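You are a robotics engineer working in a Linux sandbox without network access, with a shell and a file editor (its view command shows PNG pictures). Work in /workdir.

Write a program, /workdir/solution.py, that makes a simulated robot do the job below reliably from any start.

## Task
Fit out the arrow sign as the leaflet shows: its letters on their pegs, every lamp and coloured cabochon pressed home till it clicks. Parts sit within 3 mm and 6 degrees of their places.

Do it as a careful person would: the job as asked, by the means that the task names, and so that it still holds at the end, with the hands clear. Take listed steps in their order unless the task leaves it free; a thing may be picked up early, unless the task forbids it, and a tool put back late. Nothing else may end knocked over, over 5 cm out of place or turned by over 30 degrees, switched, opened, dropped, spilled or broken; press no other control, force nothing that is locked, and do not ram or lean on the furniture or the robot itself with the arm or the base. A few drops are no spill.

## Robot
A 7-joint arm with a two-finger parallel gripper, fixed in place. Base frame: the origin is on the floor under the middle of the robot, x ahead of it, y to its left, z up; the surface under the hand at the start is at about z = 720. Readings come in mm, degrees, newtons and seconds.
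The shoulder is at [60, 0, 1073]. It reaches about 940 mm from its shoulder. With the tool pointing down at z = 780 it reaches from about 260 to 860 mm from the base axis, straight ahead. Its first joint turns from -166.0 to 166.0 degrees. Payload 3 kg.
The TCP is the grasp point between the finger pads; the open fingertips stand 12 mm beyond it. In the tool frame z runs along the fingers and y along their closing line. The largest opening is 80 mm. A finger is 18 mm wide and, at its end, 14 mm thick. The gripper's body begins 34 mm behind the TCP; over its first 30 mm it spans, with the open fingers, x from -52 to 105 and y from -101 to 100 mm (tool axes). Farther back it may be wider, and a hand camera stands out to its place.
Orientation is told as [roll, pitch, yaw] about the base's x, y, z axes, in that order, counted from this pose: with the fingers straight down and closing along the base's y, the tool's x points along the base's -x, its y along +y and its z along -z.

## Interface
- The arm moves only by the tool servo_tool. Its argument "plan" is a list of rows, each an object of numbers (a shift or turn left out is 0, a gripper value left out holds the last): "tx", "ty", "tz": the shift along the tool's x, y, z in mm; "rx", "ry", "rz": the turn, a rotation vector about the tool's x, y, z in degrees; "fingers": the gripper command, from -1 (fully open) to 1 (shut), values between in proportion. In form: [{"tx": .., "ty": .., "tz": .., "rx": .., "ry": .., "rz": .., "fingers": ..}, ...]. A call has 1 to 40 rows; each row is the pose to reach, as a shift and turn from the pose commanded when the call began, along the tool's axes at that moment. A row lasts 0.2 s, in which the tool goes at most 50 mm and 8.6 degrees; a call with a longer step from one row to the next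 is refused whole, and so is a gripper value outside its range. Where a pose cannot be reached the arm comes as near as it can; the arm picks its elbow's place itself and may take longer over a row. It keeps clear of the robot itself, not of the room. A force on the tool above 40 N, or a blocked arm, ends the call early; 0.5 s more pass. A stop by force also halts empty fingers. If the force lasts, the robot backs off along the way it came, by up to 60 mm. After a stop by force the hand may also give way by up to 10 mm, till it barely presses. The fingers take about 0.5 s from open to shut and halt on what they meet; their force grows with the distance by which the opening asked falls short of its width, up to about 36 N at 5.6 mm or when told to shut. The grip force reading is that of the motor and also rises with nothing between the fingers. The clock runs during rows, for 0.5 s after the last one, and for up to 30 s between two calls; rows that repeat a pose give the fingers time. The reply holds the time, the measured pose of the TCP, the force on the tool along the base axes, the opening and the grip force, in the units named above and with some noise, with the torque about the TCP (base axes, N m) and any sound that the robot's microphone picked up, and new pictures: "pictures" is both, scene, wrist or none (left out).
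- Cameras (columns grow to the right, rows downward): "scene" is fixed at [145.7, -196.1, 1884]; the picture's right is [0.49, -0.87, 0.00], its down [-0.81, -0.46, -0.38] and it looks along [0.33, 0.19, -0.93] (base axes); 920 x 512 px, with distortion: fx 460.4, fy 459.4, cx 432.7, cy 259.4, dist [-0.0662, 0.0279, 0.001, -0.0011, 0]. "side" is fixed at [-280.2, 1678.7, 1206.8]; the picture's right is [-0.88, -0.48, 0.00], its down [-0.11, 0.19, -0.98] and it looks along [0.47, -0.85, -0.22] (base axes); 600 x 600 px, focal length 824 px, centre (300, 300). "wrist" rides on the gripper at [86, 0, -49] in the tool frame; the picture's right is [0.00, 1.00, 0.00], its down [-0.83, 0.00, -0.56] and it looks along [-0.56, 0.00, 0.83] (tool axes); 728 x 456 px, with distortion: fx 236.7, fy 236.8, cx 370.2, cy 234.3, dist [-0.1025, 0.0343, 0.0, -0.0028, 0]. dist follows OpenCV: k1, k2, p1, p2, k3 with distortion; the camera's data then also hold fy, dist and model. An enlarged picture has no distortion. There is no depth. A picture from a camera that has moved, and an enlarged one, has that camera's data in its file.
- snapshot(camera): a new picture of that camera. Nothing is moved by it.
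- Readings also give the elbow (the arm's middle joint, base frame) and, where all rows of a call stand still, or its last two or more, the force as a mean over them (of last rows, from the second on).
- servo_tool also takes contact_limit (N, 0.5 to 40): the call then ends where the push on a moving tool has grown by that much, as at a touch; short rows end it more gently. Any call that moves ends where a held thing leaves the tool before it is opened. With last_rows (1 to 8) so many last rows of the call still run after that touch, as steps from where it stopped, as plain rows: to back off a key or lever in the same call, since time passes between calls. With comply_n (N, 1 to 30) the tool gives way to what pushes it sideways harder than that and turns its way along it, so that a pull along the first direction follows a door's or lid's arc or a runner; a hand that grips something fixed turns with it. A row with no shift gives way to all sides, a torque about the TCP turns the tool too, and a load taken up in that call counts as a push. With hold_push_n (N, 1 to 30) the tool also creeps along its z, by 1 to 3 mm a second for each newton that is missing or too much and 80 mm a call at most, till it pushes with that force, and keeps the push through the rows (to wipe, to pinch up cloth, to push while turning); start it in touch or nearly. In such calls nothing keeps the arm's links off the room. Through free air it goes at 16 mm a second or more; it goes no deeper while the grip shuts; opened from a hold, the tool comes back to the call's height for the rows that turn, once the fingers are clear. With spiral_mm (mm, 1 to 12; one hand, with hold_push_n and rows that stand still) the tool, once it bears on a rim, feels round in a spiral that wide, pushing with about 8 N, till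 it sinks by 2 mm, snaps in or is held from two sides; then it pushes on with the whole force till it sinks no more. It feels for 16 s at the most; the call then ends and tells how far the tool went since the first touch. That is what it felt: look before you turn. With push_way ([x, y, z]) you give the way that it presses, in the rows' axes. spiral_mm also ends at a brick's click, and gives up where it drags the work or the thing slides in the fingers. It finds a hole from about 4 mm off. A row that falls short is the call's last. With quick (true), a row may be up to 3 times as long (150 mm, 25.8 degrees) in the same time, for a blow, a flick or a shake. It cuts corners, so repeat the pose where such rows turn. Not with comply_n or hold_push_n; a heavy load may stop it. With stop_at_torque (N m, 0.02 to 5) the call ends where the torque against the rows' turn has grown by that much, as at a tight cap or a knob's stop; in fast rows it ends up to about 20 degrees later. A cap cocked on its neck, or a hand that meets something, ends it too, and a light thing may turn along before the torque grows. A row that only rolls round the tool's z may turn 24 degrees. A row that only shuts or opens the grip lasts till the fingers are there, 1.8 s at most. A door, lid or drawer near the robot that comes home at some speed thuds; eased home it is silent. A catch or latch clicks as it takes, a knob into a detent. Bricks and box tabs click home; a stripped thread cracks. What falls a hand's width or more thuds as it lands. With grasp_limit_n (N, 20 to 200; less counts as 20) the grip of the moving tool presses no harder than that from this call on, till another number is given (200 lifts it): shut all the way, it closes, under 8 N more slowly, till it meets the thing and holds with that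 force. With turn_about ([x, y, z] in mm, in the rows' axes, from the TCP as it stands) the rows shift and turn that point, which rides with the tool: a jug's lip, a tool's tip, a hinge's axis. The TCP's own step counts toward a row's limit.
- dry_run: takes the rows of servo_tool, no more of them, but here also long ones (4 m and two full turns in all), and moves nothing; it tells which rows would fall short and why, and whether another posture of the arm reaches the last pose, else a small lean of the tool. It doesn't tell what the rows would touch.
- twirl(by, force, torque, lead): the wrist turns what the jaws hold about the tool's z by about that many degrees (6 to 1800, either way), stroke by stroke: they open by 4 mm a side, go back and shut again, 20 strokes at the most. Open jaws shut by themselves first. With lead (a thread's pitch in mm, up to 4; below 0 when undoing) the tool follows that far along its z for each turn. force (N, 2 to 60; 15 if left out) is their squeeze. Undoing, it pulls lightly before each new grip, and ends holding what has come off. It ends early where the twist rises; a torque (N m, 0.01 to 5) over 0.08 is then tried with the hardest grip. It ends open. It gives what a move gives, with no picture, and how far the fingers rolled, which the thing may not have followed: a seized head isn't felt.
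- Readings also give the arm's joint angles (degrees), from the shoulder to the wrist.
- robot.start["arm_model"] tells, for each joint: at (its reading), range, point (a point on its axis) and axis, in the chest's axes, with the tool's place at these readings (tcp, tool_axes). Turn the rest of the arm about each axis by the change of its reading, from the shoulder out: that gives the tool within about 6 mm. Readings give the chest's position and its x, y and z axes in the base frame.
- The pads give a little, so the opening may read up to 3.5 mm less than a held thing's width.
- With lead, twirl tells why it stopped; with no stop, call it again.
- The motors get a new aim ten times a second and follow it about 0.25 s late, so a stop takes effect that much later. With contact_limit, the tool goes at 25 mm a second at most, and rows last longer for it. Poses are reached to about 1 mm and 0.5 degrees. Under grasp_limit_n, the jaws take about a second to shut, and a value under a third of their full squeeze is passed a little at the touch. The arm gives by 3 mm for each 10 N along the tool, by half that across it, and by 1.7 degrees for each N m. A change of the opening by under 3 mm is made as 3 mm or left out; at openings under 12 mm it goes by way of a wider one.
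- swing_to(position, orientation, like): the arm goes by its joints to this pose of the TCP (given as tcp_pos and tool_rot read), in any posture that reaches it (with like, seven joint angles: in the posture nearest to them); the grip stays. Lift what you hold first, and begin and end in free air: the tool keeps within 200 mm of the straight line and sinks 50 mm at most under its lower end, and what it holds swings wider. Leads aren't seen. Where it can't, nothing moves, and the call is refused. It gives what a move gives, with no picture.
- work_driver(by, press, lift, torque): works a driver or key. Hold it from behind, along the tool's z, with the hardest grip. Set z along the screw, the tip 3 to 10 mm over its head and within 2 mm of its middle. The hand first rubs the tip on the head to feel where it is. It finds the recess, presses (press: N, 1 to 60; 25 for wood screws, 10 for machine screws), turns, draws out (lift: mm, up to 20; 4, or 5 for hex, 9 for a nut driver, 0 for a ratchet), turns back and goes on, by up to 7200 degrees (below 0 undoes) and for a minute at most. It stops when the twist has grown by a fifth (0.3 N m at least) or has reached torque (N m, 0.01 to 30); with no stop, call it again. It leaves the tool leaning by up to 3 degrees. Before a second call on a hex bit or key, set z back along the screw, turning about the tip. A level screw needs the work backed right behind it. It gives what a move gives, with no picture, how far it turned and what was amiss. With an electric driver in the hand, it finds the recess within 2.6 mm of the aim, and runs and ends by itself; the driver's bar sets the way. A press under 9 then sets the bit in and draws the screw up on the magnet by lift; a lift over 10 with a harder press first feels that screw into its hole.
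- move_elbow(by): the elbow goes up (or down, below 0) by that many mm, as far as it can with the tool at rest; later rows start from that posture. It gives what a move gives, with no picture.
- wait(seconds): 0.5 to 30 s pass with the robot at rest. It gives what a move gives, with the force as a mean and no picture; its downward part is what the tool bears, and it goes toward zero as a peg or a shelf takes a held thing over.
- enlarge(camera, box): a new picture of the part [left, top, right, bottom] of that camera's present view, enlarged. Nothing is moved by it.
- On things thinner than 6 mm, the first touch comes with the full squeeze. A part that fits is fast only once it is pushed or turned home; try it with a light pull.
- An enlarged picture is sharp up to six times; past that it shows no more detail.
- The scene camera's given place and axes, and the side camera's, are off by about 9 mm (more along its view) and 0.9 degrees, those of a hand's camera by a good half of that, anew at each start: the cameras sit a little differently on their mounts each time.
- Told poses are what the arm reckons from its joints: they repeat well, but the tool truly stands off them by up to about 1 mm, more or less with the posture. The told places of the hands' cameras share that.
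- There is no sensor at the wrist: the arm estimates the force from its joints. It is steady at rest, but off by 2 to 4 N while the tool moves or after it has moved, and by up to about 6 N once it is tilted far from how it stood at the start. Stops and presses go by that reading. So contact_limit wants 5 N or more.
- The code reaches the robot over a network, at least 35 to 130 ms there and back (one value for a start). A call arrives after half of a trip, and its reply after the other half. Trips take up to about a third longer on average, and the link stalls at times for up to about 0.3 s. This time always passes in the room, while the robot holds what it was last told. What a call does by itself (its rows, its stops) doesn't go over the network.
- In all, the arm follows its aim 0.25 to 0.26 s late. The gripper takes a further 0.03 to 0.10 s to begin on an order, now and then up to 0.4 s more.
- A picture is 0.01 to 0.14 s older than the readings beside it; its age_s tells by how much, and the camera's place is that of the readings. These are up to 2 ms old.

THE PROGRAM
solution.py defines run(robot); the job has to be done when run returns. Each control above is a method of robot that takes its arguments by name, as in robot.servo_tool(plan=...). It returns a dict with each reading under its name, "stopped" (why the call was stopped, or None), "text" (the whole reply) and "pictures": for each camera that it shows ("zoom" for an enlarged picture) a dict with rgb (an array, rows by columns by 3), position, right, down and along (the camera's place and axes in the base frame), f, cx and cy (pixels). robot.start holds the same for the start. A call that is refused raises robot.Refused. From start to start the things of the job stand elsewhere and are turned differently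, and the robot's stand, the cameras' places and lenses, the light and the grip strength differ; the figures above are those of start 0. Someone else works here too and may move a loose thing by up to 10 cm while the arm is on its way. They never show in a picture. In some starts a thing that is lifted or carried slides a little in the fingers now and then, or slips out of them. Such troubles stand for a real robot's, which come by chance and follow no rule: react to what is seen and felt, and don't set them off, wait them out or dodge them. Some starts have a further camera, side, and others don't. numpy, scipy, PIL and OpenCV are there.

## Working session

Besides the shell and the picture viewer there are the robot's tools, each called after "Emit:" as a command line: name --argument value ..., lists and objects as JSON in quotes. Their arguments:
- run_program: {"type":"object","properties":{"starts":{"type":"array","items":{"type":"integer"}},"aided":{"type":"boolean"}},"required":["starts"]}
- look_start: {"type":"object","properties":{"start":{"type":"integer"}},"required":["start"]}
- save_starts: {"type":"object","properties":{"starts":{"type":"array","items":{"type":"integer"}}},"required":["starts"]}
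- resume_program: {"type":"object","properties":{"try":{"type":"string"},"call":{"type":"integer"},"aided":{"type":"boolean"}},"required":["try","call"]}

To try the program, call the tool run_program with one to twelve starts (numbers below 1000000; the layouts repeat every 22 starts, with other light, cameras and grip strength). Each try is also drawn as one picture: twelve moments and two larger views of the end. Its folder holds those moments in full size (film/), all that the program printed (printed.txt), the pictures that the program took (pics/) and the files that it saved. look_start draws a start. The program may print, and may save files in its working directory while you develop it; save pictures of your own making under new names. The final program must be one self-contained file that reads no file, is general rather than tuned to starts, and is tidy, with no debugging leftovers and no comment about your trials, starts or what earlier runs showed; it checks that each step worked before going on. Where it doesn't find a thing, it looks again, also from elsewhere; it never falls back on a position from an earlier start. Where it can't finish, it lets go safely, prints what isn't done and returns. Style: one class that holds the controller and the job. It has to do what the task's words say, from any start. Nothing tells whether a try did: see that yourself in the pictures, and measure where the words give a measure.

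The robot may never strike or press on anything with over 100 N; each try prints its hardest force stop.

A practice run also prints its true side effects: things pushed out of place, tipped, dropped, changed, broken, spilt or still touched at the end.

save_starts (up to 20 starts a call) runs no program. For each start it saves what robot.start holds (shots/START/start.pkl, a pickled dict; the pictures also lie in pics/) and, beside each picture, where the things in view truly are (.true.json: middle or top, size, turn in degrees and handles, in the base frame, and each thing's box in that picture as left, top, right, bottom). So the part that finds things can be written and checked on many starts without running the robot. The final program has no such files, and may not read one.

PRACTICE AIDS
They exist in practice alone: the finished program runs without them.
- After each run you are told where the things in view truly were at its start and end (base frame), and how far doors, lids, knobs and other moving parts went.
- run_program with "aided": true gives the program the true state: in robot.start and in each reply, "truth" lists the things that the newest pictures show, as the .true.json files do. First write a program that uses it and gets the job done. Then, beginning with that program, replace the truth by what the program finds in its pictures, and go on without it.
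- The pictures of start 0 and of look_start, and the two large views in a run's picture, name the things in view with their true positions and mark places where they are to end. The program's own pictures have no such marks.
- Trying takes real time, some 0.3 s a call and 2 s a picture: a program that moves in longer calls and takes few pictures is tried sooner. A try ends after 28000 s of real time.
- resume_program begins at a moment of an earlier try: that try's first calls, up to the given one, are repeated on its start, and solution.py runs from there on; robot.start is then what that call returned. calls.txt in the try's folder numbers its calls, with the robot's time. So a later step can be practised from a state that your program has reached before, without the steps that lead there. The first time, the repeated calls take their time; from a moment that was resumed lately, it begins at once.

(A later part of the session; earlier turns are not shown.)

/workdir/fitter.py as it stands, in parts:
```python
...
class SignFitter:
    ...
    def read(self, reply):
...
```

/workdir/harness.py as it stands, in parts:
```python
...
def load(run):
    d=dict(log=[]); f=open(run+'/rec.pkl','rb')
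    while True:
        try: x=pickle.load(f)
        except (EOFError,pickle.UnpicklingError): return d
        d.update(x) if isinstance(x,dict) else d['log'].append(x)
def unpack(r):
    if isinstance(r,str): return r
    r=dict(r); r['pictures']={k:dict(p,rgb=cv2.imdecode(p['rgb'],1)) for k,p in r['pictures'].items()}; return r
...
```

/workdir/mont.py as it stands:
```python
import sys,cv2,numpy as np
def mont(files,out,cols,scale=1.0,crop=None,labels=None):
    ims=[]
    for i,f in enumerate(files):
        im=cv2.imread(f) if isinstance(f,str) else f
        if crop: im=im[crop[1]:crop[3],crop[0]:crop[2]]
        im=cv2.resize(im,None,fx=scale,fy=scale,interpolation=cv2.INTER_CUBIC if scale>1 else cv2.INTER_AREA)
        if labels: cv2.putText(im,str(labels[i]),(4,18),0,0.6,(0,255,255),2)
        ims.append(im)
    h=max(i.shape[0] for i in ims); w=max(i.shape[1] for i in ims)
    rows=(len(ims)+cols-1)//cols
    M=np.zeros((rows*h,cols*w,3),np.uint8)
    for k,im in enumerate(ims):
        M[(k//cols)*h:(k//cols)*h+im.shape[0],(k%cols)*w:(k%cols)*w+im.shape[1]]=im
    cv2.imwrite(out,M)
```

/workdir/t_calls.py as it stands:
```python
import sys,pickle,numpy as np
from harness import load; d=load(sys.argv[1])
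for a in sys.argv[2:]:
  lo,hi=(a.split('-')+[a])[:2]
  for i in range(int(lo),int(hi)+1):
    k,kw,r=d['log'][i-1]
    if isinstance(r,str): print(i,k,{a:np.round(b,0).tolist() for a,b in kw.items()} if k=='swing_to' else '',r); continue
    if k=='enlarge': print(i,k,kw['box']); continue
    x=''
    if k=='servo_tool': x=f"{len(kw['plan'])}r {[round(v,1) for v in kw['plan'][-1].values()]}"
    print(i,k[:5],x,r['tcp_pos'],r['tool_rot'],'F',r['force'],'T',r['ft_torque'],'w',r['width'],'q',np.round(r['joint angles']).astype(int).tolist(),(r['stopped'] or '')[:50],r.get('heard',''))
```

Emit:
run_program --starts '[88,89,90,91,92,93,94,95,96,97,98,99]' --aided true

```text
start 88: the program ran to its end; ended at 1203 s after 780 calls; force stops 0; side effects: none; picture: runs/023_start88/film.png
truly, at the start (base frame, mm): angled letter middle [803.0, 452.0, 726.0], turned -48.0 degrees; round letter middle [564.0, 561.0, 726.0], turned 72.0 degrees; crossed letter middle [678.0, 393.0, 726.0], turned 91.0 degrees; round letter middle [648.0, 260.0, 726.0], turned 74.0 degrees; plug-in lamp middle [297.0, 426.0, 730.0], turned 177.0 degrees; plug-in lamp middle [574.0, 491.0, 730.0], turned 179.0 degrees; plug-in lamp middle [512.0, 277.0, 730.0], turned 159.0 degrees; plug-in lamp middle [499.0, 466.0, 730.0], turned -169.0 degrees; plug-in lamp middle [461.0, 433.0, 730.0], turned 82.0 degrees; plug-in lamp middle [653.0, 68.0, 730.0], turned 115.0 degrees; plug-in lamp middle [271.0, 196.0, 730.0], turned -155.0 degrees; plug-in lamp middle [377.0, 529.0, 730.0], turned 129.0 degrees; cabochon middle [324.0, -113.0, 744.0], turned -157.0 degrees; cabochon middle [501.0, -264.0, 744.0], turned 160.0 degrees; cabochon middle [629.0, -212.0, 744.0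], turned 76.0 degrees; cabochon middle [366.0, -280.0, 744.0], turned -107.0 degrees
truly, at the end (base frame, mm): angled letter middle [454.0, 215.0, 756.0], turned -90.0 degrees; round letter middle [454.0, 150.0, 756.0], turned -90.0 degrees; crossed letter middle [455.0, 83.0, 756.0], turned -91.0 degrees; round letter middle [455.0, 17.0, 756.0], turned 90.0 degrees; plug-in lamp middle [385.0, 205.0, 772.0], turned 101.0 degrees; plug-in lamp middle [525.0, 27.0, 772.0], turned 13.0 degrees; plug-in lamp middle [455.0, -132.0, 772.0], turned -58.0 degrees; plug-in lamp middle [525.0, 116.0, 772.0], turned -11.0 degrees; plug-in lamp middle [455.0, -58.0, 772.0], turned -39.0 degrees; plug-in lamp middle [385.0, 27.0, 772.0], turned -67.0 degrees; plug-in lamp middle [385.0, 116.0, 772.0], turned -27.0 degrees; plug-in lamp middle [525.0, 205.0, 772.0], turned -4.0 degrees; cabochon middle [455.0, -132.0, 774.0], turned 167.0 degrees; cabochon middle [385.0, 116.0, 774.0], turned 156.0 degrees; cabochon middle [525.0, 27.0, 774.0], turned 15.0 degrees; cabochon middle [385.0, 205.0, 774.0], turned -47.0 degrees
filled 20 real 2155 cpu 144 mem 382

start 89: the program ran to its end; ended at 1459 s after 897 calls; force stops 0; side effects: none; picture: runs/023_start89/film.png
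truly, at the start (base frame, mm): angled letter middle [434.0, 361.0, 726.0], turned -113.0 degrees; round letter middle [576.0, 472.0, 726.0], turned -166.0 degrees; crossed letter middle [477.0, 466.0, 726.0], turned 70.0 degrees; round letter middle [663.0, 113.0, 726.0], turned 99.0 degrees; plug-in lamp middle [315.0, 381.0, 730.0], turned -124.0 degrees; plug-in lamp middle [715.0, 378.0, 730.0], turned 40.0 degrees; plug-in lamp middle [293.0, 56.0, 730.0], turned -180.0 degrees; plug-in lamp middle [605.0, 25.0, 730.0], turned 142.0 degrees; plug-in lamp middle [354.0, 167.0, 730.0], turned 104.0 degrees; plug-in lamp middle [582.0, -45.0, 730.0], turned -159.0 degrees; plug-in lamp middle [282.0, 190.0, 730.0], turned -128.0 degrees; plug-in lamp middle [701.0, -97.0, 730.0], turned 3.0 degrees; cabochon middle [675.0, -513.0, 744.0], turned 87.0 degrees; cabochon middle [637.0, -214.0, 744.0], turned -135.0 degrees; cabochon middle [494.0, -325.0, 744.0], turned 144.0 degrees; cabochon middle [567.0, -471.0, 744.0], turned -105.0 degrees
truly, at the end (base frame, mm): angled letter middle [455.0, 115.0, 756.0], turned -90.0 degrees; round letter middle [456.0, -83.0, 756.0], turned 90.0 degrees; crossed letter middle [455.0, -17.0, 756.0], turned -90.0 degrees; round letter middle [455.0, 48.0, 756.0], turned 90.0 degrees; plug-in lamp middle [525.0, 16.0, 772.0], turned -27.0 degrees; plug-in lamp middle [525.0, 105.0, 772.0], turned -7.0 degrees; plug-in lamp middle [385.0, 105.0, 772.0], turned 89.0 degrees; plug-in lamp middle [455.0, -158.0, 772.0], turned -37.0 degrees; plug-in lamp middle [525.0, -73.0, 772.0], turned -40.0 degrees; plug-in lamp middle [385.0, -73.0, 772.0], turned -73.0 degrees; plug-in lamp middle [455.0, -232.0, 772.0], turned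 -21.0 degrees; plug-in lamp middle [385.0, 16.0, 772.0], turned -5.0 degrees; cabochon middle [525.0, 105.0, 774.0], turned -32.0 degrees; cabochon middle [594.0, -307.0, 744.0], turned 135.0 degrees; cabochon middle [385.0, 105.0, 774.0], turned -138.0 degrees; cabochon middle [525.0, -73.0, 774.0], turned -30.0 degrees
filled 19 real 2419 cpu 212 mem 381

start 90: the program ran to its end; ended at 1967 s after 1155 calls; force stops 0; side effects: none; picture: runs/023_start90/film.png
truly, at the start (base frame, mm): angled letter middle [704.0, 511.0, 726.0], turned -168.0 degrees; round letter middle [466.0, 547.0, 726.0], turned 138.0 degrees; crossed letter middle [651.0, 419.0, 726.0], turned 4.0 degrees; round letter middle [435.0, 452.0, 726.0], turned -93.0 degrees; plug-in lamp middle [307.0, 246.0, 730.0], turned 71.0 degrees; plug-in lamp middle [525.0, 455.0, 730.0], turned 160.0 degrees; plug-in lamp middle [306.0, 32.0, 730.0], turned -104.0 degrees; plug-in lamp middle [669.0, 309.0, 730.0], turned 125.0 degrees; plug-in lamp middle [311.0, 432.0, 730.0], turned -111.0 degrees; plug-in lamp middle [622.0, 98.0, 730.0], turned -110.0 degrees; plug-in lamp middle [580.0, 575.0, 730.0], turned 139.0 degrees; plug-in lamp middle [368.0, 416.0, 730.0], turned -124.0 degrees; cabochon middle [541.0, -455.0, 744.0], turned 141.0 degrees; cabochon middle [620.0, -110.0, 744.0], turned 170.0 degrees; cabochon middle [593.0, -275.0, 744.0], turned 163.0 degrees; cabochon middle [545.0, -186.0, 744.0], turned 11.0 degrees
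truly, at the end (base frame, mm): angled letter middle [455.0, 215.0, 756.0], turned -90.0 degrees; round letter middle [456.0, 17.0, 756.0], turned 90.0 degrees; crossed letter middle [455.0, 83.0, 756.0], turned -90.0 degrees; round letter middle [455.0, 149.0, 756.0], turned -90.0 degrees; plug-in lamp middle [385.0, 205.0, 772.0], turned 86.0 degrees; plug-in lamp middle [525.0, 27.0, 772.0], turned -19.0 degrees; plug-in lamp middle [113.0, 180.0, 56.0], turned -56.0 degrees; plug-in lamp middle [455.0, -58.0, 772.0], turned -39.0 degrees; plug-in lamp middle [525.0, 116.0, 772.0], turned -43.0 degrees; plug-in lamp middle [385.0, 27.0, 772.0], turned -67.0 degrees; plug-in lamp middle [525.0, 205.0, 772.0], turned 9.0 degrees; plug-in lamp middle [385.0, 116.0, 772.0], turned -27.0 degrees; cabochon middle [525.0, 205.0, 774.0], turned 150.0 degrees; cabochon middle [525.0, 116.0, 774.0], turned -166.0 degrees; cabochon middle [385.0, 205.0, 774.0], turned -164.0 degrees; cabochon middle [525.0, 27.0, 774.0], turned 25.0 degrees
filled 19 real 3394 cpu 327 mem 383

start 91: the program ran to its end; ended at 1262 s after 808 calls; force stops 0; side effects: none; picture: runs/023_start91/film.png
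truly, at the start (base frame, mm): angled letter middle [754.0, 212.0, 726.0], turned 71.0 degrees; round letter middle [409.0, 276.0, 726.0], turned -4.0 degrees; crossed letter middle [753.0, 82.0, 726.0], turned 93.0 degrees; round letter middle [502.0, 267.0, 726.0], turned 164.0 degrees; plug-in lamp middle [647.0, 103.0, 730.0], turned 137.0 degrees; plug-in lamp middle [610.0, 20.0, 730.0], turned 95.0 degrees; plug-in lamp middle [660.0, 190.0, 730.0], turned 154.0 degrees; plug-in lamp middle [319.0, 351.0, 730.0], turned 133.0 degrees; plug-in lamp middle [271.0, 253.0, 730.0], turned 171.0 degrees; plug-in lamp middle [257.0, 48.0, 730.0], turned 148.0 degrees; plug-in lamp middle [280.0, -161.0, 730.0], turned 161.0 degrees; plug-in lamp middle [614.0, 240.0, 730.0], turned 86.0 degrees; cabochon middle [543.0, -406.0, 744.0], turned -81.0 degrees; cabochon middle [528.0, -625.0, 744.0], turned 125.0 degrees; cabochon middle [303.0, -274.0, 744.0], turned -115.0 degrees; cabochon middle [392.0, -415.0, 744.0], turned -161.0 degrees
truly, at the end (base frame, mm): angled letter middle [454.0, 15.0, 756.0], turned -90.0 degrees; round letter middle [456.0, -183.0, 756.0], turned -90.0 degrees; crossed letter middle [455.0, -117.0, 756.0], turned -90.0 degrees; round letter middle [455.0, -51.0, 756.0], turned 90.0 degrees; plug-in lamp middle [525.0, -84.0, 772.0], turned -34.0 degrees; plug-in lamp middle [385.0, -84.0, 772.0], turned -37.0 degrees; plug-in lamp middle [525.0, 5.0, 772.0], turned -19.0 degrees; plug-in lamp middle [385.0, 5.0, 772.0], turned 82.0 degrees; plug-in lamp middle [525.0, -173.0, 772.0], turned -48.0 degrees; plug-in lamp middle [455.0, -332.0, 772.0], turned -40.0 degrees; plug-in lamp middle [385.0, -173.0, 772.0], turned -81.0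 degrees; plug-in lamp middle [455.0, -258.0, 772.0], turned -36.0 degrees; cabochon middle [385.0, -173.0, 774.0], turned -82.0 degrees; cabochon middle [385.0, -84.0, 774.0], turned 37.0 degrees; cabochon middle [385.0, 5.0, 774.0], turned 13.0 degrees; cabochon middle [525.0, -173.0, 774.0], turned 143.0 degrees
filled 20 real 2100 cpu 144 mem 382

start 92: the program ran to its end; ended at 1971 s after 1133 calls; force stops 0; side effects: none; picture: runs/023_start92/film.png
truly, at the start (base frame, mm): angled letter middle [852.0, 343.0, 726.0], turned -133.0 degrees; round letter middle [513.0, 537.0, 726.0], turned 3.0 degrees; crossed letter middle [502.0, 445.0, 726.0], turned -107.0 degrees; round letter middle [699.0, 539.0, 726.0], turned 30.0 degrees; plug-in lamp middle [685.0, 273.0, 730.0], turned 71.0 degrees; plug-in lamp middle [466.0, 282.0, 730.0], turned 79.0 degrees; plug-in lamp middle [433.0, 540.0, 730.0], turned 112.0 degrees; plug-in lamp middle [429.0, 213.0, 730.0], turned 167.0 degrees; plug-in lamp middle [578.0, 541.0, 730.0], turned 85.0 degrees; plug-in lamp middle [794.0, 187.0, 730.0], turned 94.0 degrees; plug-in lamp middle [675.0, 442.0, 730.0], turned -119.0 degrees; plug-in lamp middle [756.0, 417.0, 730.0], turned -32.0 degrees; cabochon middle [440.0, -192.0, 744.0], turned -113.0 degrees; cabochon middle [753.0, -191.0, 744.0], turned -74.0 degrees; cabochon middle [674.0, -471.0, 744.0], turned 155.0 degrees; cabochon middle [861.0, -284.0, 744.0], turned -19.0 degrees
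truly, at the end (base frame, mm): angled letter middle [748.0, 282.0, 745.0], turned -156.0 degrees; round letter middle [605.0, 149.0, 756.0], turned 90.0 degrees; crossed letter middle [605.0, 83.0, 756.0], turned -90.0 degrees; round letter middle [604.0, 17.0, 756.0], turned -90.0 degrees; plug-in lamp middle [535.0, 116.0, 772.0], turned -57.0 degrees; plug-in lamp middle [605.0, -58.0, 772.0], turned -39.0 degrees; plug-in lamp middle [675.0, 116.0, 772.0], turned -54.0 degrees; plug-in lamp middle [675.0, 205.0, 772.0], turned 95.0 degrees; plug-in lamp middle [535.0, 27.0, 772.0], turned -57.0 degrees; plug-in lamp middle [535.0, 205.0, 772.0], turned 79.0 degrees; plug-in lamp middle [675.0, 27.0, 772.0], turned -36.0 degrees; plug-in lamp middle [605.0, -132.0, 772.0], turned -43.0 degrees; cabochon middle [675.0, 205.0, 774.0], turned -68.0 degrees; cabochon middle [675.0, 116.0, 774.0], turned -77.0 degrees; cabochon middle [535.0, 205.0, 774.0], turned 69.0 degrees; cabochon middle [675.0, 27.0, 774.0], turned 159.0 degrees
filled 18 real 3210 cpu 350 mem 381

start 93: the program ran to its end; ended at 1535 s after 966 calls; force stops 0; side effects: none; picture: runs/023_start93/film.png
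truly, at the start (base frame, mm): angled letter middle [67.0, 700.0, 726.0], turned -53.0 degrees; round letter middle [44.0, 531.0, 726.0], turned -26.0 degrees; crossed letter middle [456.0, 580.0, 726.0], turned -120.0 degrees; round letter middle [253.0, 301.0, 726.0], turned 176.0 degrees; plug-in lamp middle [149.0, 761.0, 730.0], turned -172.0 degrees; plug-in lamp middle [314.0, 704.0, 730.0], turned -154.0 degrees; plug-in lamp middle [213.0, 727.0, 730.0], turned 145.0 degrees; plug-in lamp middle [-22.0, 611.0, 730.0], turned 157.0 degrees; plug-in lamp middle [145.0, 386.0, 730.0], turned -164.0 degrees; plug-in lamp middle [382.0, 668.0, 730.0], turned 135.0 degrees; plug-in lamp middle [193.0, 435.0, 730.0], turned -175.0 degrees; plug-in lamp middle [134.0, 599.0, 730.0], turned -91.0 degrees; cabochon middle [707.0, 231.0, 744.0], turned 22.0 degrees; cabochon middle [629.0, 421.0, 744.0], turned 85.0 degrees; cabochon middle [413.0, 159.0, 744.0], turned -76.0 degrees; cabochon middle [735.0, 319.0, 744.0], turned 134.0 degrees
truly, at the end (base frame, mm): angled letter middle [311.0, 473.0, 756.0], turned -45.0 degrees; round letter middle [358.0, 427.0, 756.0], turned 135.0 degrees; crossed letter middle [404.0, 380.0, 756.0], turned -45.0 degrees; round letter middle [451.0, 334.0, 756.0], turned 135.0 degrees; plug-in lamp middle [557.0, 228.0, 772.0], turned -39.0 degrees; plug-in lamp middle [494.0, 390.0, 772.0], turned -117.0 degrees; plug-in lamp middle [504.0, 281.0, 772.0], turned -127.0 degrees; plug-in lamp middle [368.0, 516.0, 772.0], turned 38.0 degrees; plug-in lamp middle [269.0, 417.0, 772.0], turned 113.0 degrees; plug-in lamp middle [332.0, 354.0, 772.0], turned -53.0 degrees; plug-in lamp middle [395.0, 291.0, 772.0], turned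 3.0 degrees; plug-in lamp middle [431.0, 453.0, 772.0], turned 23.0 degrees; cabochon middle [557.0, 228.0, 774.0], turned -173.0 degrees; cabochon middle [504.0, 281.0, 774.0], turned 168.0 degrees; cabochon middle [494.0, 390.0, 774.0], turned -45.0 degrees; cabochon middle [269.0, 417.0, 774.0], turned -133.0 degrees
filled 19 real 2558 cpu 224 mem 383

start 94: the program ran to its end; ended at 1996 s after 1138 calls; force stops 0; side effects: sign lamp5 on the floor; picture: runs/023_start94/film.png
truly, at the start (base frame, mm): angled letter middle [810.0, 210.0, 726.0], turned 120.0 degrees; round letter middle [325.0, 297.0, 726.0], turned -179.0 degrees; crossed letter middle [548.0, 281.0, 726.0], turned -89.0 degrees; round letter middle [416.0, 300.0, 726.0], turned 95.0 degrees; plug-in lamp middle [636.0, 100.0, 730.0], turned 119.0 degrees; plug-in lamp middle [306.0, -62.0, 730.0], turned 151.0 degrees; plug-in lamp middle [286.0, 196.0, 730.0], turned 158.0 degrees; plug-in lamp middle [661.0, -70.0, 730.0], turned 115.0 degrees; plug-in lamp middle [407.0, 248.0, 730.0], turned 124.0 degrees; plug-in lamp middle [374.0, 72.0, 730.0], turned 92.0 degrees; plug-in lamp middle [312.0, 52.0, 730.0], turned -143.0 degrees; plug-in lamp middle [661.0, 197.0, 730.0], turned 44.0 degrees; cabochon middle [330.0, -363.0, 744.0], turned 99.0 degrees; cabochon middle [507.0, -418.0, 744.0], turned -51.0 degrees; cabochon middle [277.0, -157.0, 744.0], turned -39.0 degrees; cabochon middle [640.0, -195.0, 744.0], turned 31.0 degrees
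truly, at the end (base frame, mm): angled letter middle [454.0, 14.0, 756.0], turned -90.0 degrees; round letter middle [455.0, -184.0, 756.0], turned 90.0 degrees; crossed letter middle [455.0, -117.0, 756.0], turned -90.0 degrees; round letter middle [455.0, -52.0, 756.0], turned 90.0 degrees; plug-in lamp middle [385.0, -173.0, 772.0], turned -87.0 degrees; plug-in lamp middle [455.0, -332.0, 772.0], turned -81.0 degrees; plug-in lamp middle [525.0, -84.0, 772.0], turned -26.0 degrees; plug-in lamp middle [455.0, -258.0, 772.0], turned -23.0 degrees; plug-in lamp middle [525.0, 5.0, 772.0], turned 179.0 degrees; plug-in lamp middle [1139.0, 1088.0, 10.0], turned -36.0 degrees; plug-in lamp middle [385.0, -84.0, 772.0], turned -79.0 degrees; plug-in lamp middle [525.0, -173.0, 772.0], turned -54.0 degrees; cabochon middle [455.0, -332.0, 774.0], turned 9.0 degrees; cabochon middle [385.0, -84.0, 774.0], turned -6.0 degrees; cabochon middle [525.0, -173.0, 774.0], turned 155.0 degrees; cabochon middle [385.0, 5.0, 774.0], turned 179.0 degrees
filled 19 real 3171 cpu 303 mem 383

start 95: the program ran to its end; ended at 1369 s after 904 calls; force stops 0; side effects: none; picture: runs/023_start95/film.png
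truly, at the start (base frame, mm): angled letter middle [255.0, 808.0, 726.0], turned 81.0 degrees; round letter middle [56.0, 539.0, 726.0], turned -54.0 degrees; crossed letter middle [415.0, 760.0, 726.0], turned 117.0 degrees; round letter middle [26.0, 632.0, 726.0], turned -146.0 degrees; plug-in lamp middle [115.0, 584.0, 730.0], turned -27.0 degrees; plug-in lamp middle [381.0, 679.0, 730.0], turned 81.0 degrees; plug-in lamp middle [-24.0, 578.0, 730.0], turned -156.0 degrees; plug-in lamp middle [306.0, 757.0, 730.0], turned 136.0 degrees; plug-in lamp middle [330.0, 256.0, 730.0], turned -175.0 degrees; plug-in lamp middle [212.0, 711.0, 730.0], turned -147.0 degrees; plug-in lamp middle [192.0, 373.0, 730.0], turned -161.0 degrees; plug-in lamp middle [127.0, 711.0, 730.0], turned 142.0 degrees; cabochon middle [679.0, 166.0, 744.0], turned -148.0 degrees; cabochon middle [721.0, 106.0, 744.0], turned -20.0 degrees; cabochon middle [796.0, 70.0, 744.0], turned 129.0 degrees; cabochon middle [559.0, 122.0, 744.0], turned -139.0 degrees
truly, at the end (base frame, mm): angled letter middle [311.0, 474.0, 756.0], turned -45.0 degrees; round letter middle [451.0, 333.0, 756.0], turned -45.0 degrees; crossed letter middle [405.0, 381.0, 756.0], turned -45.0 degrees; round letter middle [358.0, 427.0, 756.0], turned 135.0 degrees; plug-in lamp middle [431.0, 453.0, 772.0], turned 17.0 degrees; plug-in lamp middle [332.0, 354.0, 772.0], turned -2.0 degrees; plug-in lamp middle [368.0, 516.0, 772.0], turned 22.0 degrees; plug-in lamp middle [504.0, 281.0, 772.0], turned 24.0 degrees; plug-in lamp middle [494.0, 390.0, 772.0], turned 38.0 degrees; plug-in lamp middle [395.0, 291.0, 772.0], turned -37.0 degrees; plug-in lamp middle [556.0, 228.0, 772.0], turned -1.0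 degrees; plug-in lamp middle [269.0, 417.0, 772.0], turned 131.0 degrees; cabochon middle [368.0, 516.0, 774.0], turned 90.0 degrees; cabochon middle [332.0, 354.0, 774.0], turned -73.0 degrees; cabochon middle [494.0, 390.0, 776.0], turned -124.0 degrees; cabochon middle [269.0, 417.0, 774.0], turned -47.0 degrees
filled 19 real 2343 cpu 195 mem 382

start 96: the program ran to its end; ended at 1681 s after 1042 calls; force stops 0; side effects: sign dome7 on the floor; picture: runs/023_start96/film.png
truly, at the start (base frame, mm): angled letter middle [514.0, 630.0, 726.0], turned 10.0 degrees; round letter middle [420.0, 493.0, 726.0], turned 95.0 degrees; crossed letter middle [601.0, 513.0, 726.0], turned -85.0 degrees; round letter middle [378.0, 614.0, 726.0], turned 11.0 degrees; plug-in lamp middle [270.0, 492.0, 730.0], turned -100.0 degrees; plug-in lamp middle [240.0, 222.0, 730.0], turned 168.0 degrees; plug-in lamp middle [299.0, 621.0, 730.0], turned -170.0 degrees; plug-in lamp middle [534.0, 147.0, 730.0], turned -139.0 degrees; plug-in lamp middle [658.0, 439.0, 730.0], turned 91.0 degrees; plug-in lamp middle [212.0, 307.0, 730.0], turned 93.0 degrees; plug-in lamp middle [588.0, 205.0, 730.0], turned 171.0 degrees; plug-in lamp middle [643.0, 304.0, 730.0], turned 9.0 degrees; cabochon middle [711.0, -289.0, 744.0], turned -161.0 degrees; cabochon middle [422.0, -387.0, 744.0], turned 89.0 degrees; cabochon middle [525.0, -113.0, 744.0], turned -15.0 degrees; cabochon middle [286.0, -137.0, 744.0], turned 39.0 degrees
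truly, at the end (base frame, mm): angled letter middle [404.0, 264.0, 756.0], turned -90.0 degrees; round letter middle [404.0, 199.0, 756.0], turned 90.0 degrees; crossed letter middle [404.0, 132.0, 756.0], turned -90.0 degrees; round letter middle [404.0, 67.0, 756.0], turned -90.0 degrees; plug-in lamp middle [475.0, 166.0, 772.0], turned -26.0 degrees; plug-in lamp middle [335.0, 166.0, 772.0], turned 50.0 degrees; plug-in lamp middle [475.0, 77.0, 772.0], turned -49.0 degrees; plug-in lamp middle [405.0, -82.0, 772.0], turned -57.0 degrees; plug-in lamp middle [335.0, 255.0, 771.0], turned 90.0 degrees; plug-in lamp middle [405.0, -8.0, 772.0], turned -32.0 degrees; plug-in lamp middle [335.0, 77.0, 772.0], turned 117.0 degrees; plug-in lamp middle [475.0, 255.0, 772.0], turned 23.0 degrees; cabochon middle [678.0, -220.0, 745.0], turned -156.0 degrees; cabochon middle [405.0, -8.0, 774.0], turned 130.0 degrees; cabochon middle [335.0, 255.0, 774.0], turned -94.0 degrees; cabochon middle [475.0, 77.0, 774.0], turned -113.0 degrees
Another viewpoint is needed: the swing went astray.
filled 18 real 2782 cpu 285 mem 398

start 97: the program ran to its end; ended at 1606 s after 1015 calls; force stops 0; side effects: none; picture: runs/023_start97/film.png
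truly, at the start (base frame, mm): angled letter middle [746.0, 238.0, 726.0], turned 67.0 degrees; round letter middle [259.0, 235.0, 726.0], turned -115.0 degrees; crossed letter middle [705.0, 29.0, 726.0], turned -142.0 degrees; round letter middle [508.0, 242.0, 726.0], turned 68.0 degrees; plug-in lamp middle [412.0, 184.0, 730.0], turned 85.0 degrees; plug-in lamp middle [429.0, 20.0, 730.0], turned 101.0 degrees; plug-in lamp middle [533.0, -171.0, 730.0], turned -116.0 degrees; plug-in lamp middle [332.0, 175.0, 730.0], turned -157.0 degrees; plug-in lamp middle [589.0, 122.0, 730.0], turned -176.0 degrees; plug-in lamp middle [544.0, -4.0, 730.0], turned -152.0 degrees; plug-in lamp middle [587.0, -167.0, 730.0], turned -9.0 degrees; plug-in lamp middle [225.0, -85.0, 730.0], turned -110.0 degrees; cabochon middle [624.0, -416.0, 744.0], turned 70.0 degrees; cabochon middle [486.0, -483.0, 744.0], turned -63.0 degrees; cabochon middle [498.0, -630.0, 744.0], turned -160.0 degrees; cabochon middle [335.0, -488.0, 744.0], turned 126.0 degrees
truly, at the end (base frame, mm): angled letter middle [405.0, -35.0, 756.0], turned -90.0 degrees; round letter middle [405.0, -102.0, 756.0], turned 90.0 degrees; crossed letter middle [406.0, -166.0, 756.0], turned -90.0 degrees; round letter middle [405.0, -233.0, 756.0], turned 90.0 degrees; plug-in lamp middle [475.0, -223.0, 772.0], turned -2.0 degrees; plug-in lamp middle [405.0, -382.0, 772.0], turned -122.0 degrees; plug-in lamp middle [335.0, -223.0, 772.0], turned -68.0 degrees; plug-in lamp middle [475.0, -134.0, 772.0], turned -57.0 degrees; plug-in lamp middle [475.0, -45.0, 772.0], turned -4.0 degrees; plug-in lamp middle [335.0, -134.0, 772.0], turned -61.0 degrees; plug-in lamp middle [405.0, -308.0, 772.0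], turned -34.0 degrees; plug-in lamp middle [335.0, -45.0, 772.0], turned 85.0 degrees; cabochon middle [405.0, -382.0, 774.0], turned -23.0 degrees; cabochon middle [335.0, -134.0, 774.0], turned -90.0 degrees; cabochon middle [475.0, -223.0, 774.0], turned -12.0 degrees; cabochon middle [335.0, -45.0, 774.0], turned 52.0 degrees
filled 20 real 2601 cpu 205 mem 398

start 98: the program ran to its end; ended at 1578 s after 1016 calls; force stops 0; side effects: none; picture: runs/023_start98/film.png
truly, at the start (base frame, mm): angled letter middle [21.0, 724.0, 726.0], turned 88.0 degrees; round letter middle [190.0, 440.0, 726.0], turned -15.0 degrees; crossed letter middle [72.0, 625.0, 726.0], turned -49.0 degrees; round letter middle [212.0, 800.0, 726.0], turned -96.0 degrees; plug-in lamp middle [318.0, 634.0, 730.0], turned -177.0 degrees; plug-in lamp middle [288.0, 329.0, 730.0], turned -135.0 degrees; plug-in lamp middle [212.0, 545.0, 730.0], turned -16.0 degrees; plug-in lamp middle [445.0, 634.0, 730.0], turned 163.0 degrees; plug-in lamp middle [272.0, 585.0, 730.0], turned -177.0 degrees; plug-in lamp middle [161.0, 755.0, 730.0], turned 34.0 degrees; plug-in lamp middle [407.0, 765.0, 730.0], turned 159.0 degrees; plug-in lamp middle [124.0, 497.0, 730.0], turned -129.0 degrees; cabochon middle [672.0, 382.0, 744.0], turned 155.0 degrees; cabochon middle [758.0, 278.0, 744.0], turned 157.0 degrees; cabochon middle [690.0, 166.0, 744.0], turned 136.0 degrees; cabochon middle [883.0, 228.0, 744.0], turned -58.0 degrees
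truly, at the end (base frame, mm): angled letter middle [311.0, 545.0, 756.0], turned -45.0 degrees; round letter middle [357.0, 497.0, 756.0], turned 135.0 degrees; crossed letter middle [405.0, 451.0, 756.0], turned -45.0 degrees; round letter middle [451.0, 405.0, 756.0], turned 135.0 degrees; plug-in lamp middle [322.0, 635.0, 730.0], turned -16.0 degrees; plug-in lamp middle [269.0, 488.0, 772.0], turned 108.0 degrees; plug-in lamp middle [332.0, 425.0, 772.0], turned -103.0 degrees; plug-in lamp middle [431.0, 524.0, 772.0], turned -10.0 degrees; plug-in lamp middle [267.0, 585.0, 730.0], turned 174.0 degrees; plug-in lamp middle [494.0, 461.0, 772.0], turned 6.0 degrees; plug-in lamp middle [504.0, 351.0, 772.0], turned -25.0 degrees; plug-in lamp middle [297.0, 615.0, 732.0], turned -131.0 degrees; cabochon middle [368.0, 587.0, 774.0], turned -38.0 degrees; cabochon middle [431.0, 524.0, 774.0], turned 46.0 degrees; cabochon middle [494.0, 461.0, 774.0], turned 104.0 degrees; cabochon middle [269.0, 488.0, 774.0], turned -179.0 degrees
filled 17 real 2657 cpu 282 mem 386

start 99: the program ran to its end; ended at 1315 s after 841 calls; force stops 0; side effects: none; picture: runs/023_start99/film.png
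truly, at the start (base frame, mm): angled letter middle [852.0, 325.0, 726.0], turned 40.0 degrees; round letter middle [387.0, 156.0, 726.0], turned -25.0 degrees; crossed letter middle [595.0, 449.0, 726.0], turned -81.0 degrees; round letter middle [467.0, 408.0, 726.0], turned -67.0 degrees; plug-in lamp middle [388.0, 337.0, 730.0], turned 137.0 degrees; plug-in lamp middle [400.0, 265.0, 730.0], turned 100.0 degrees; plug-in lamp middle [456.0, 227.0, 730.0], turned -96.0 degrees; plug-in lamp middle [730.0, 401.0, 730.0], turned 79.0 degrees; plug-in lamp middle [444.0, 477.0, 730.0], turned -126.0 degrees; plug-in lamp middle [517.0, 223.0, 730.0], turned 129.0 degrees; plug-in lamp middle [720.0, 3.0, 730.0], turned -46.0 degrees; plug-in lamp middle [757.0, 228.0, 730.0], turned 42.0 degrees; cabochon middle [669.0, -528.0, 744.0], turned -7.0 degrees; cabochon middle [477.0, -470.0, 744.0], turned -113.0 degrees; cabochon middle [480.0, -251.0, 744.0], turned -124.0 degrees; cabochon middle [756.0, -295.0, 744.0], turned -41.0 degrees
truly, at the end (base frame, mm): angled letter middle [555.0, 165.0, 756.0], turned -90.0 degrees; round letter middle [555.0, -33.0, 756.0], turned -90.0 degrees; crossed letter middle [555.0, 34.0, 756.0], turned -90.0 degrees; round letter middle [555.0, 99.0, 756.0], turned 89.0 degrees; plug-in lamp middle [625.0, 66.0, 772.0], turned -25.0 degrees; plug-in lamp middle [625.0, -23.0, 772.0], turned -13.0 degrees; plug-in lamp middle [555.0, -182.0, 772.0], turned -79.0 degrees; plug-in lamp middle [555.0, -108.0, 772.0], turned -50.0 degrees; plug-in lamp middle [625.0, 155.0, 772.0], turned -10.0 degrees; plug-in lamp middle [485.0, 66.0, 772.0], turned 113.0 degrees; plug-in lamp middle [485.0, -23.0, 772.0], turned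 -65.0 degrees; plug-in lamp middle [485.0, 155.0, 772.0], turned 77.0 degrees; cabochon middle [625.0, 155.0, 774.0], turned -99.0 degrees; cabochon middle [485.0, 66.0, 774.0], turned -46.0 degrees; cabochon middle [485.0, 155.0, 774.0], turned -17.0 degrees; cabochon middle [625.0, -23.0, 774.0], turned -29.0 degrees
filled 20 real 2258 cpu 156 mem 381
```

```bash
cd /workdir; cat > t_drops.py <<'E'
import glob,sys,re
# one line a drop: kind, where let go, and what followed till that kind was next seated
for f in sorted(glob.glob(f'runs/{sys.argv[1]}_*/log.txt')):
    s=f.split('start')[1].split('/')[0]; out=[]
    for l in open(f):
        w=l.split(); n=w[0]
        if w[1]=='DROP': out.append(f' | {n}{w[2][0]}')
        elif w[1]=='inspected': out.append(f'i{w[3][1:]}')
        elif w[1]=='SETBACK' and 'injected' not in l: out.append({'within':'R','where':'W','another':'G','met':'M','caught':'C','go in':'X','its seat':'S','left':'SLIP','free way':'F','astray':'A','no place':'P'}.get(next((k for k in ('within','where','another','met','caught','go in','its seat','left','free way','astray','no place') if k in l),''),'?'))
        elif w[1]=='GAVE': out.append(f'GAVEUP{n}'+l.split(None,3)[3].strip().replace(' ',''))
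    print(s,' '.join(out))
E
python t_drops.py 023
```

```text
88  | 68L  | 489r  | 563y  | 620y
89 M i.12  | 220l  | 363l  | 496r  | 611y i.88  | 692y i.89 R R R R GAVEUP782yellow[('yellow',[412.0,139.0,20.0])]  | 796g  | 821g
90  | 68L  | 95O i.85 W i.96  | 468l i.35 i.27 i.24 i.14 i.13 i.12 R i.23 i.27 i.19 i.08 i.14 i.14 R i.32 i.29 i.21 i.14 i.09 i.27 R i.27 i.22 i.09 i.2 i.15 i.15 R GAVEUP731lamp[]  | 746r  | 777r  | 921y i.5 R i.6  | 1065g W i.87
91  | 407l  | 566y  | 603y i.88
92  | 63L i.45 i.5 i.32 i.44 i.32 i.26 R i.23 i.36 i.19 i.2 i.23 i.25 R i.26 i.35 i.38 i.18 i.23 i.4 R i.38 i.38 i.23 i.13 i.2 i.19 R GAVEUP366L[]  | 384l  | 502l C i.03 W i.59  | 752r  | 806r  | 893y  | 954y i.91 R R R R GAVEUP1038yellow[('yellow',[268.0,264.0,18.0])]  | 1055g
93  | 206l C i.05  | 496r i.8 R R R R GAVEUP606red[('red',[226.0,220.0,18.0])]  | 623y  | 652y SLIP R i.72  | 832g SLIP i.81
94  | 72L  | 104O  | 154O i.88 W i.0 SLIP i.32 i.33 i.29 i.13 i.2 i.18 R i.29 i.3 i.34 i.13 i.2 i.2 R i.28 i.26 i.27 i.12 i.18 i.2 R GAVEUP733lamp[]  | 748r W i.0  | 990g  | 1018g i.64
95  | 226l  | 477r  | 506r i.75 R R R R GAVEUP639red[('red',[376.0,-86.0,19.0])]  | 687y  | 723y  | 806g  | 835g
96  | 93O i.82 SLIP C i.13 SLIP i.92  | 596r R R R R R R R R GAVEUP766red[('red',[483.0,275.0,17.0])] GAVEUP766red[('red',[483.0,275.0,17.0])]  | 810y  | 837y  | 923g  | 949g
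97  | 69L  | 94O M i.83  | 537r  | 690y i.72  | 734y  | 765y i.69 F  | 934g
98  | 136O  | 185l R R R R R R R R R R R R R R GAVEUP503lamp[('lamp',[-66.0,-9.0,-20.0]),('lamp',[-62.0,64.0,-20.0]),('lamp',[-68.0,46.0,-20.0])] GAVEUP503lamp[('lamp',[-66.0,-9.0,-20.0]),('lamp',[-62.0,64.0,-20.0]),('lamp',[-68.0,46.0,-20.0])] GAVEUP503lamp[('lamp',[-66.0,-9.0,-20.0]),('lamp',[-62.0,64.0,-20.0]),('lamp',[-68.0,46.0,-20.0])]  | 520r  | 555r  | 722y  | 780y i.65  | 889g i.82
99  | 354l  | 508r W i.0  | 671y  | 792g
```

```bash
cd /workdir && for s in 89 92 93 95 96; do grep inspected runs/023_start$s/log.txt | tail -3 | sed "s/^/$s /"; done | cut -c1-100 | grep -E 'red|yellow'; grep -h -E "DROP|inspected" runs/023_start92/log.txt | head -4;  grep -h -E "DROP|SETB|cost" runs/023_start98/log.txt | sed -n 5,22p | cut -c1-100; grep -h -B3 -A2 'left' runs/023_start94/log.txt | cut -c1-100; grep -h DROP runs/023_start90/log.txt | head -3
```

```text
89 651   inspected yellow 0.88 1.0 [89.2 70.   8.4] [-0.28  0.09  0.96]
89 734   inspected yellow 0.89 1.0 [411.8 139.4  19.9] [-0.01  0.   -1.  ]
92 991   inspected yellow 0.91 0.67 [268.3 264.2  18.3] [-0.4   0.13 -0.91]
93 532   inspected red 0.8 1.0 [226.1 220.1  17.6] [-0.27 -0.26 -0.93]
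93 786   inspected yellow 0.72 1.0 [501.4 -65.9  -7.8] [0.52 0.85 0.01]
95 544   inspected red 0.75 1.0 [375.8 -85.6  19.4] [ 0.09 -0.36 -0.93]
96 556   inspected red 0.92 1.0 [482.9 275.3  16.7] [-0.42 -0.02 -0.91]
63 DROP L u 0.67 [-49.  87. 106.]
98   inspected L 0.45 1.0 [-333.9   92.3  -30.1] [-0.04 -0.01  1.  ]
104   inspected L 0.5 1.0 [-332.3  -93.8  -29.1] [-0.02 -0.01  1.  ]
110   inspected L 0.32 1.0 [-222.8 -109.5  -29.3] [-0.01  0.    1.  ]
136 DROP O u 0.16 [-183.  127.   83.]
138 SETBACK injected
151 O [188.   0.] from [-183.  124.] direct cost 0.1 doubt 0.0 [5, 5]
173 lamp [-0. 70.] from [-115. -170.] direct cost 2.2 doubt 0.0 [35, -53]
185 DROP lamp u 0.77 [-55.  50. 122.]
187 SETBACK injected
205 lamp [89. 70.] from [ 22. 150.] DETOUR cost 4.0 doubt 0.0 [0, 0]
223 lamp [89. 70.] from [-285.  -95.] direct cost 1.0 doubt 0.0 [40, -48]
253 lamp [178.  70.] from [-259.   41.] DETOUR cost 4.0 doubt 0.0 [0, 0]
270 lamp [178.  70.] from [-285.  -94.] direct cost 1.0 doubt 0.0 [40, -48]
298 lamp [263.  -0.] from [-98. 215.] DETOUR cost 4.6 doubt 0.1 [25, 25]
320 lamp [263.  -0.] from [-286.  -94.] direct cost 1.1 doubt 0.0 [35, -53]
346 lamp [ -0. -70.] from [ 134. -170.] DETOUR cost 5.1 doubt 0.1 [15, 15]
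366 lamp [ -0. -70.] from [-287.  -93.] direct cost 1.0 doubt 0.0 [-30, 58]
393 lamp [ 89. -70.] from [-82. -63.] DETOUR cost 7.6 doubt 1.8 [10, 10]
412 lamp [ 89. -70.] from [-285.  -95.] direct cost 2.7 doubt 0.0 [40, -48]
438 SETBACK no lamp is within reach
443 SETBACK no lamp is within reach
521 lamp [  0. -70.] from [-69. -73.] DETOUR cost 9.4 doubt 1.8 [30, 30]
524   seen [ 0.1 -0.1  0.1] [-0.2  0.   0.3] room 6.0
531   gripped [0.4 0.3 0.6] 38.8 37.5 [-1.1 -1.6 -0.3]
534 SETBACK the lamp left the fingers
557 forgotten lamp [ 573. -166.  731.]
563   inspected lamp 0.32 1.0 [164.8 113.5 -19.4] [0.88 0.06 0.48]
68 DROP L u 0.22 [-252.  243.   87.]
95 DROP O u 0.85 [  0.  27. 107.]
468 DROP lamp u 0.93 [ 146. -136.  101.]
```

```bash
cd /workdir && python - <<'E'
from harness import load,unpack
from mont import mont
import numpy as np
ims=[];lab=[]
for s,i in [(89,734),(92,991),(93,532),(95,544),(96,556),(98,441),(89,651),(92,70)]:
    d=load(f'runs/023_start{s}')
    while d['log'][i-1][0]!='enlarge': i-=1
    im=unpack(d['log'][i-1][2])['pictures']['zoom']['rgb'][...,::-1].copy()
    ims.append(im); lab.append(f'{s}:{i}')
mont(ims,'v/a.png',3,0.5,labels=lab)
E
```

```text
(no output)
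```

View /workdir/v/a.png

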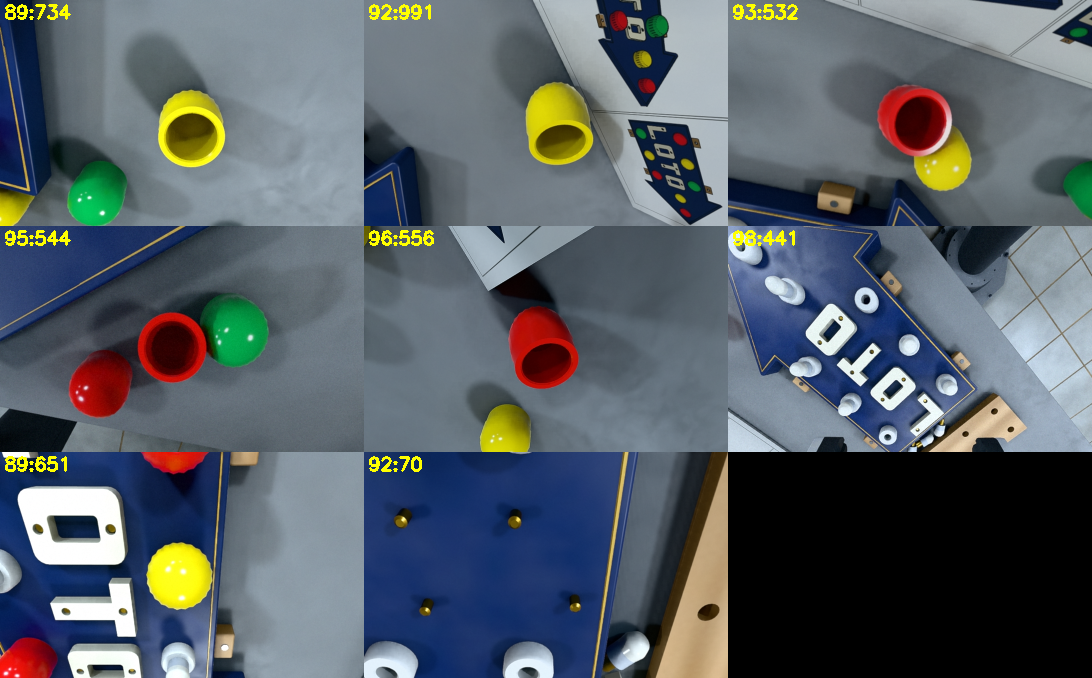

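```bash
cd /workdir && python t_calls.py runs/023_start94 529-535 | cut -c1-260; python - <<'E'
import glob,collections,re
C=collections.Counter()
for f in glob.glob('runs/02[023]_*/log.txt'):
    L=open(f).read().split('\n')
    for i,l in enumerate(L):
        w=l.split()
        if 'cost' in w and w[1]=='lamp':
            d=w[w.index('doubt')+1]
            for k,m in enumerate(L[i+1:i+5]):
                if 'gripped' in m:
                    n=re.findall(r'-?\d+\.?\d*',m); nxt=L[i+2+k]
                    C[('end' if float(n[4])>33 else 'side',d,'DET' if 'DETOUR' in w else 'dir','FAIL' if 'SETBACK' in nxt and 'inj' not in nxt else '')]+=1; break
for k in sorted(C): print(k,C[k])
E
```

```text
529 servo 8r [-18.7, -0.0, 32.5, 0.0, 0.0, 0.0] [374.7, 74.5, 742.3] [0.0, 29.9, 92.6] F [-1.4, -0.6, -0.1] T [0.15, -0.3, -0.04] w 45.9 q [66, 28, -40, 157, -34, 18, -31]  
530 servo 4r [-2.6, -0.0, 4.5, 0.0, 0.0, 0.0] [374.3, 73.9, 736.8] [0.0, 29.9, 92.6] F [-1.2, -1.3, -0.1] T [0.3, -0.33, 0.0] w 45.9 q [65, 29, -39, 156, -34, 17, -31]  
531 servo 1r [0.0, 0.0, 0.0, 0.0, 0.0, 0.0, 1.0] [374.5, 74.4, 736.9] [0.0, 29.9, 92.6] F [-1.1, -1.6, -0.3] T [0.31, -0.37, -0.01] w 37.5 q [65, 29, -39, 156, -34, 17, -31]  
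532 servo 3r [6.0, 0.0, -10.4, 0.0, 0.0, 0.0] [374.9, 74.8, 748.4] [0.0, 29.9, 92.6] F [-1.3, -1.5, -1.0] T [0.17, -0.34, 0.01] w 37.5 q [66, 26, -40, 157, -35, 19, -31]  
533 servo 4r [38.9, 0.0, -67.6, 0.0, 0.0, 0.0] [374.1, 74.0, 826.9] [0.0, 29.9, 92.7] F [-1.4, -0.2, -1.8] T [-0.06, -0.29, -0.03] w 37.5 q [72, 4, -50, 160, -45, 37, -30]  
534 swing  [641.7, 150.3, 873.7] [0.0, 30.3, 64.2] F [-1.3, -2.3, -2.2] T [0.14, -0.34, -0.21] w 0.0 q [36, 37, -18, 96, -11, 70, -40] the held thing left the tool; the commanded pose i thud
535 servo 1r [0.0, 0.0, 0.0, 0.0, 0.0, 0.0, -1.0] [642.6, 149.8, 875.5] [-0.1, 30.1, 64.2] F [-0.3, -1.4, -1.2] T [0.05, -0.24, -0.16] w 79.4 q [36, 37, -18, 96, -11, 70, -40]  thud, thud
('end', '1.0', 'DET', '') 23
('end', '1.0', 'DET', 'FAIL') 1
('end', '1.2', 'DET', '') 8
('end', '1.5', 'DET', '') 3
('end', '1.8', 'DET', '') 5
('end', '1.8', 'DET', 'FAIL') 1
('end', '2.0', 'DET', '') 3
('end', '2.5', 'DET', '') 5
('end', '3.2', 'DET', '') 3
('end', '4.2', 'DET', '') 1
('side', '0.0', 'DET', '') 37
('side', '0.0', 'DET', 'FAIL') 2
('side', '0.0', 'dir', '') 271
('side', '0.0', 'dir', 'FAIL') 5
('side', '0.1', 'DET', '') 11
('side', '0.1', 'DET', 'FAIL') 1
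('side', '0.1', 'dir', '') 2
('side', '0.2', 'DET', '') 7
('side', '0.3', 'DET', '') 5
('side', '1.0', 'DET', '') 7
('side', '1.1', 'DET', '') 4
('side', '1.5', 'DET', '') 1
('side', '1.8', 'DET', '') 2
('side', '2.0', 'DET', '') 4
('side', '2.2', 'DET', '') 2
('side', '2.7', 'DET', '') 1
```

```bash
cd /workdir && grep -h -A1 -H gripped runs/02[023]_*/log.txt | grep SETBACK | grep -v inj | cut -c6-100; python - <<'E'
import glob
from harness import load
for run in sorted(glob.glob('runs/02[023]_*')):
    t=open(run+'/log.txt').read()
    if 'left the' not in t: continue
    d=load(run)['log']
    for l in t.split('\n'):
        if 'left the' in l:
            i=int(l.split()[0]); k,kw,r=d[i-1]; p=d[i-2][2]
            print(run[-2:],l.split()[3],k,'z',p.get('tcp_pos'),'->',r['tcp_pos'],'dt %.1f'%(r['time']-p['time']),r.get('heard'),(r['stopped'] or '')[:40])
E
```

```text
020_start44/log.txt-94 SETBACK the O was not caught
020_start45/log.txt-698 SETBACK the green left the fingers
020_start47/log.txt-232 SETBACK the lamp was not caught
020_start48/log.txt-83 SETBACK the O left the fingers
020_start48/log.txt-98 SETBACK the T was not caught
020_start49/log.txt-320 SETBACK the lamp was not caught
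020_start53/log.txt-198 SETBACK the lamp was not caught
022_start54/log.txt-140 SETBACK the lamp was not caught
022_start55/log.txt-567 SETBACK the yellow was not caught
022_start58/log.txt-640 SETBACK the yellow left the fingers
022_start58/log.txt-713 SETBACK the green left the fingers
022_start60/log.txt-187 SETBACK the lamp was not caught
022_start60/log.txt-644 SETBACK the green left the fingers
022_start61/log.txt-394 SETBACK the red left the fingers
022_start61/log.txt-483 SETBACK the red left the fingers
022_start63/log.txt-577 SETBACK the red left the fingers
023_start92/log.txt-527 SETBACK the lamp was not caught
023_start93/log.txt-332 SETBACK the lamp was not caught
023_start93/log.txt-704 SETBACK the yellow left the fingers
023_start93/log.txt-858 SETBACK the green left the fingers
023_start94/log.txt-534 SETBACK the lamp left the fingers
023_start96/log.txt-358 SETBACK the lamp left the fingers
023_start96/log.txt-451 SETBACK the lamp was not caught
023_start96/log.txt-524 SETBACK the red left the fingers
45 green swing_to z [493.6, -323.1, 835.5] -> [534.5, -169.0, 896.9] dt 1.6 None the held thing left the tool; the comman
48 O servo_tool z [513.0, 539.7, 746.2] -> [512.4, 539.0, 748.6] dt 0.5 None stopped in row 1: the held thing left th
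58 yellow servo_tool z [356.9, -162.7, 758.7] -> [356.3, -162.6, 836.8] dt 1.3 None stopped in row 4: the held thing left th
58 green swing_to z [533.7, -405.5, 836.5] -> [592.4, -160.0, 858.3] dt 1.8 thud the held thing left the tool; the comman
60 green swing_to z [632.4, -508.5, 836.7] -> [632.4, -508.4, 836.7] dt 0.8 None the held thing left the tool; the comman
61 red servo_tool z [323.8, -708.3, 758.5] -> [323.0, -708.5, 836.0] dt 1.5 None stopped in row 4: the held thing left th
61 red servo_tool z [583.8, -455.2, 758.4] -> [584.5, -455.4, 829.0] dt 1.2 None stopped in row 4: the held thing left th
63 red servo_tool z [740.3, -87.5, 758.9] -> [740.0, -87.4, 837.5] dt 1.6 None stopped in row 4: the held thing left th
93 yellow servo_tool z [628.9, 419.7, 754.9] -> [628.8, 419.7, 831.0] dt 1.3 None stopped in row 4: the held thing left th
93 green servo_tool z [648.9, 347.9, 751.5] -> [649.9, 347.1, 829.0] dt 1.7 None stopped in row 4: the held thing left th
94 lamp swing_to z [374.1, 74.0, 826.9] -> [641.7, 150.3, 873.7] dt 2.9 thud the held thing left the tool; the comman
96 lamp swing_to z [587.1, 203.6, 824.6] -> [328.4, 553.3, 825.2] dt 4.5 None the held thing left the tool; the comman
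96 red servo_tool z [710.8, -289.8, 751.5] -> [711.1, -290.1, 830.1] dt 1.6 None stopped in row 4: the held thing left th
```

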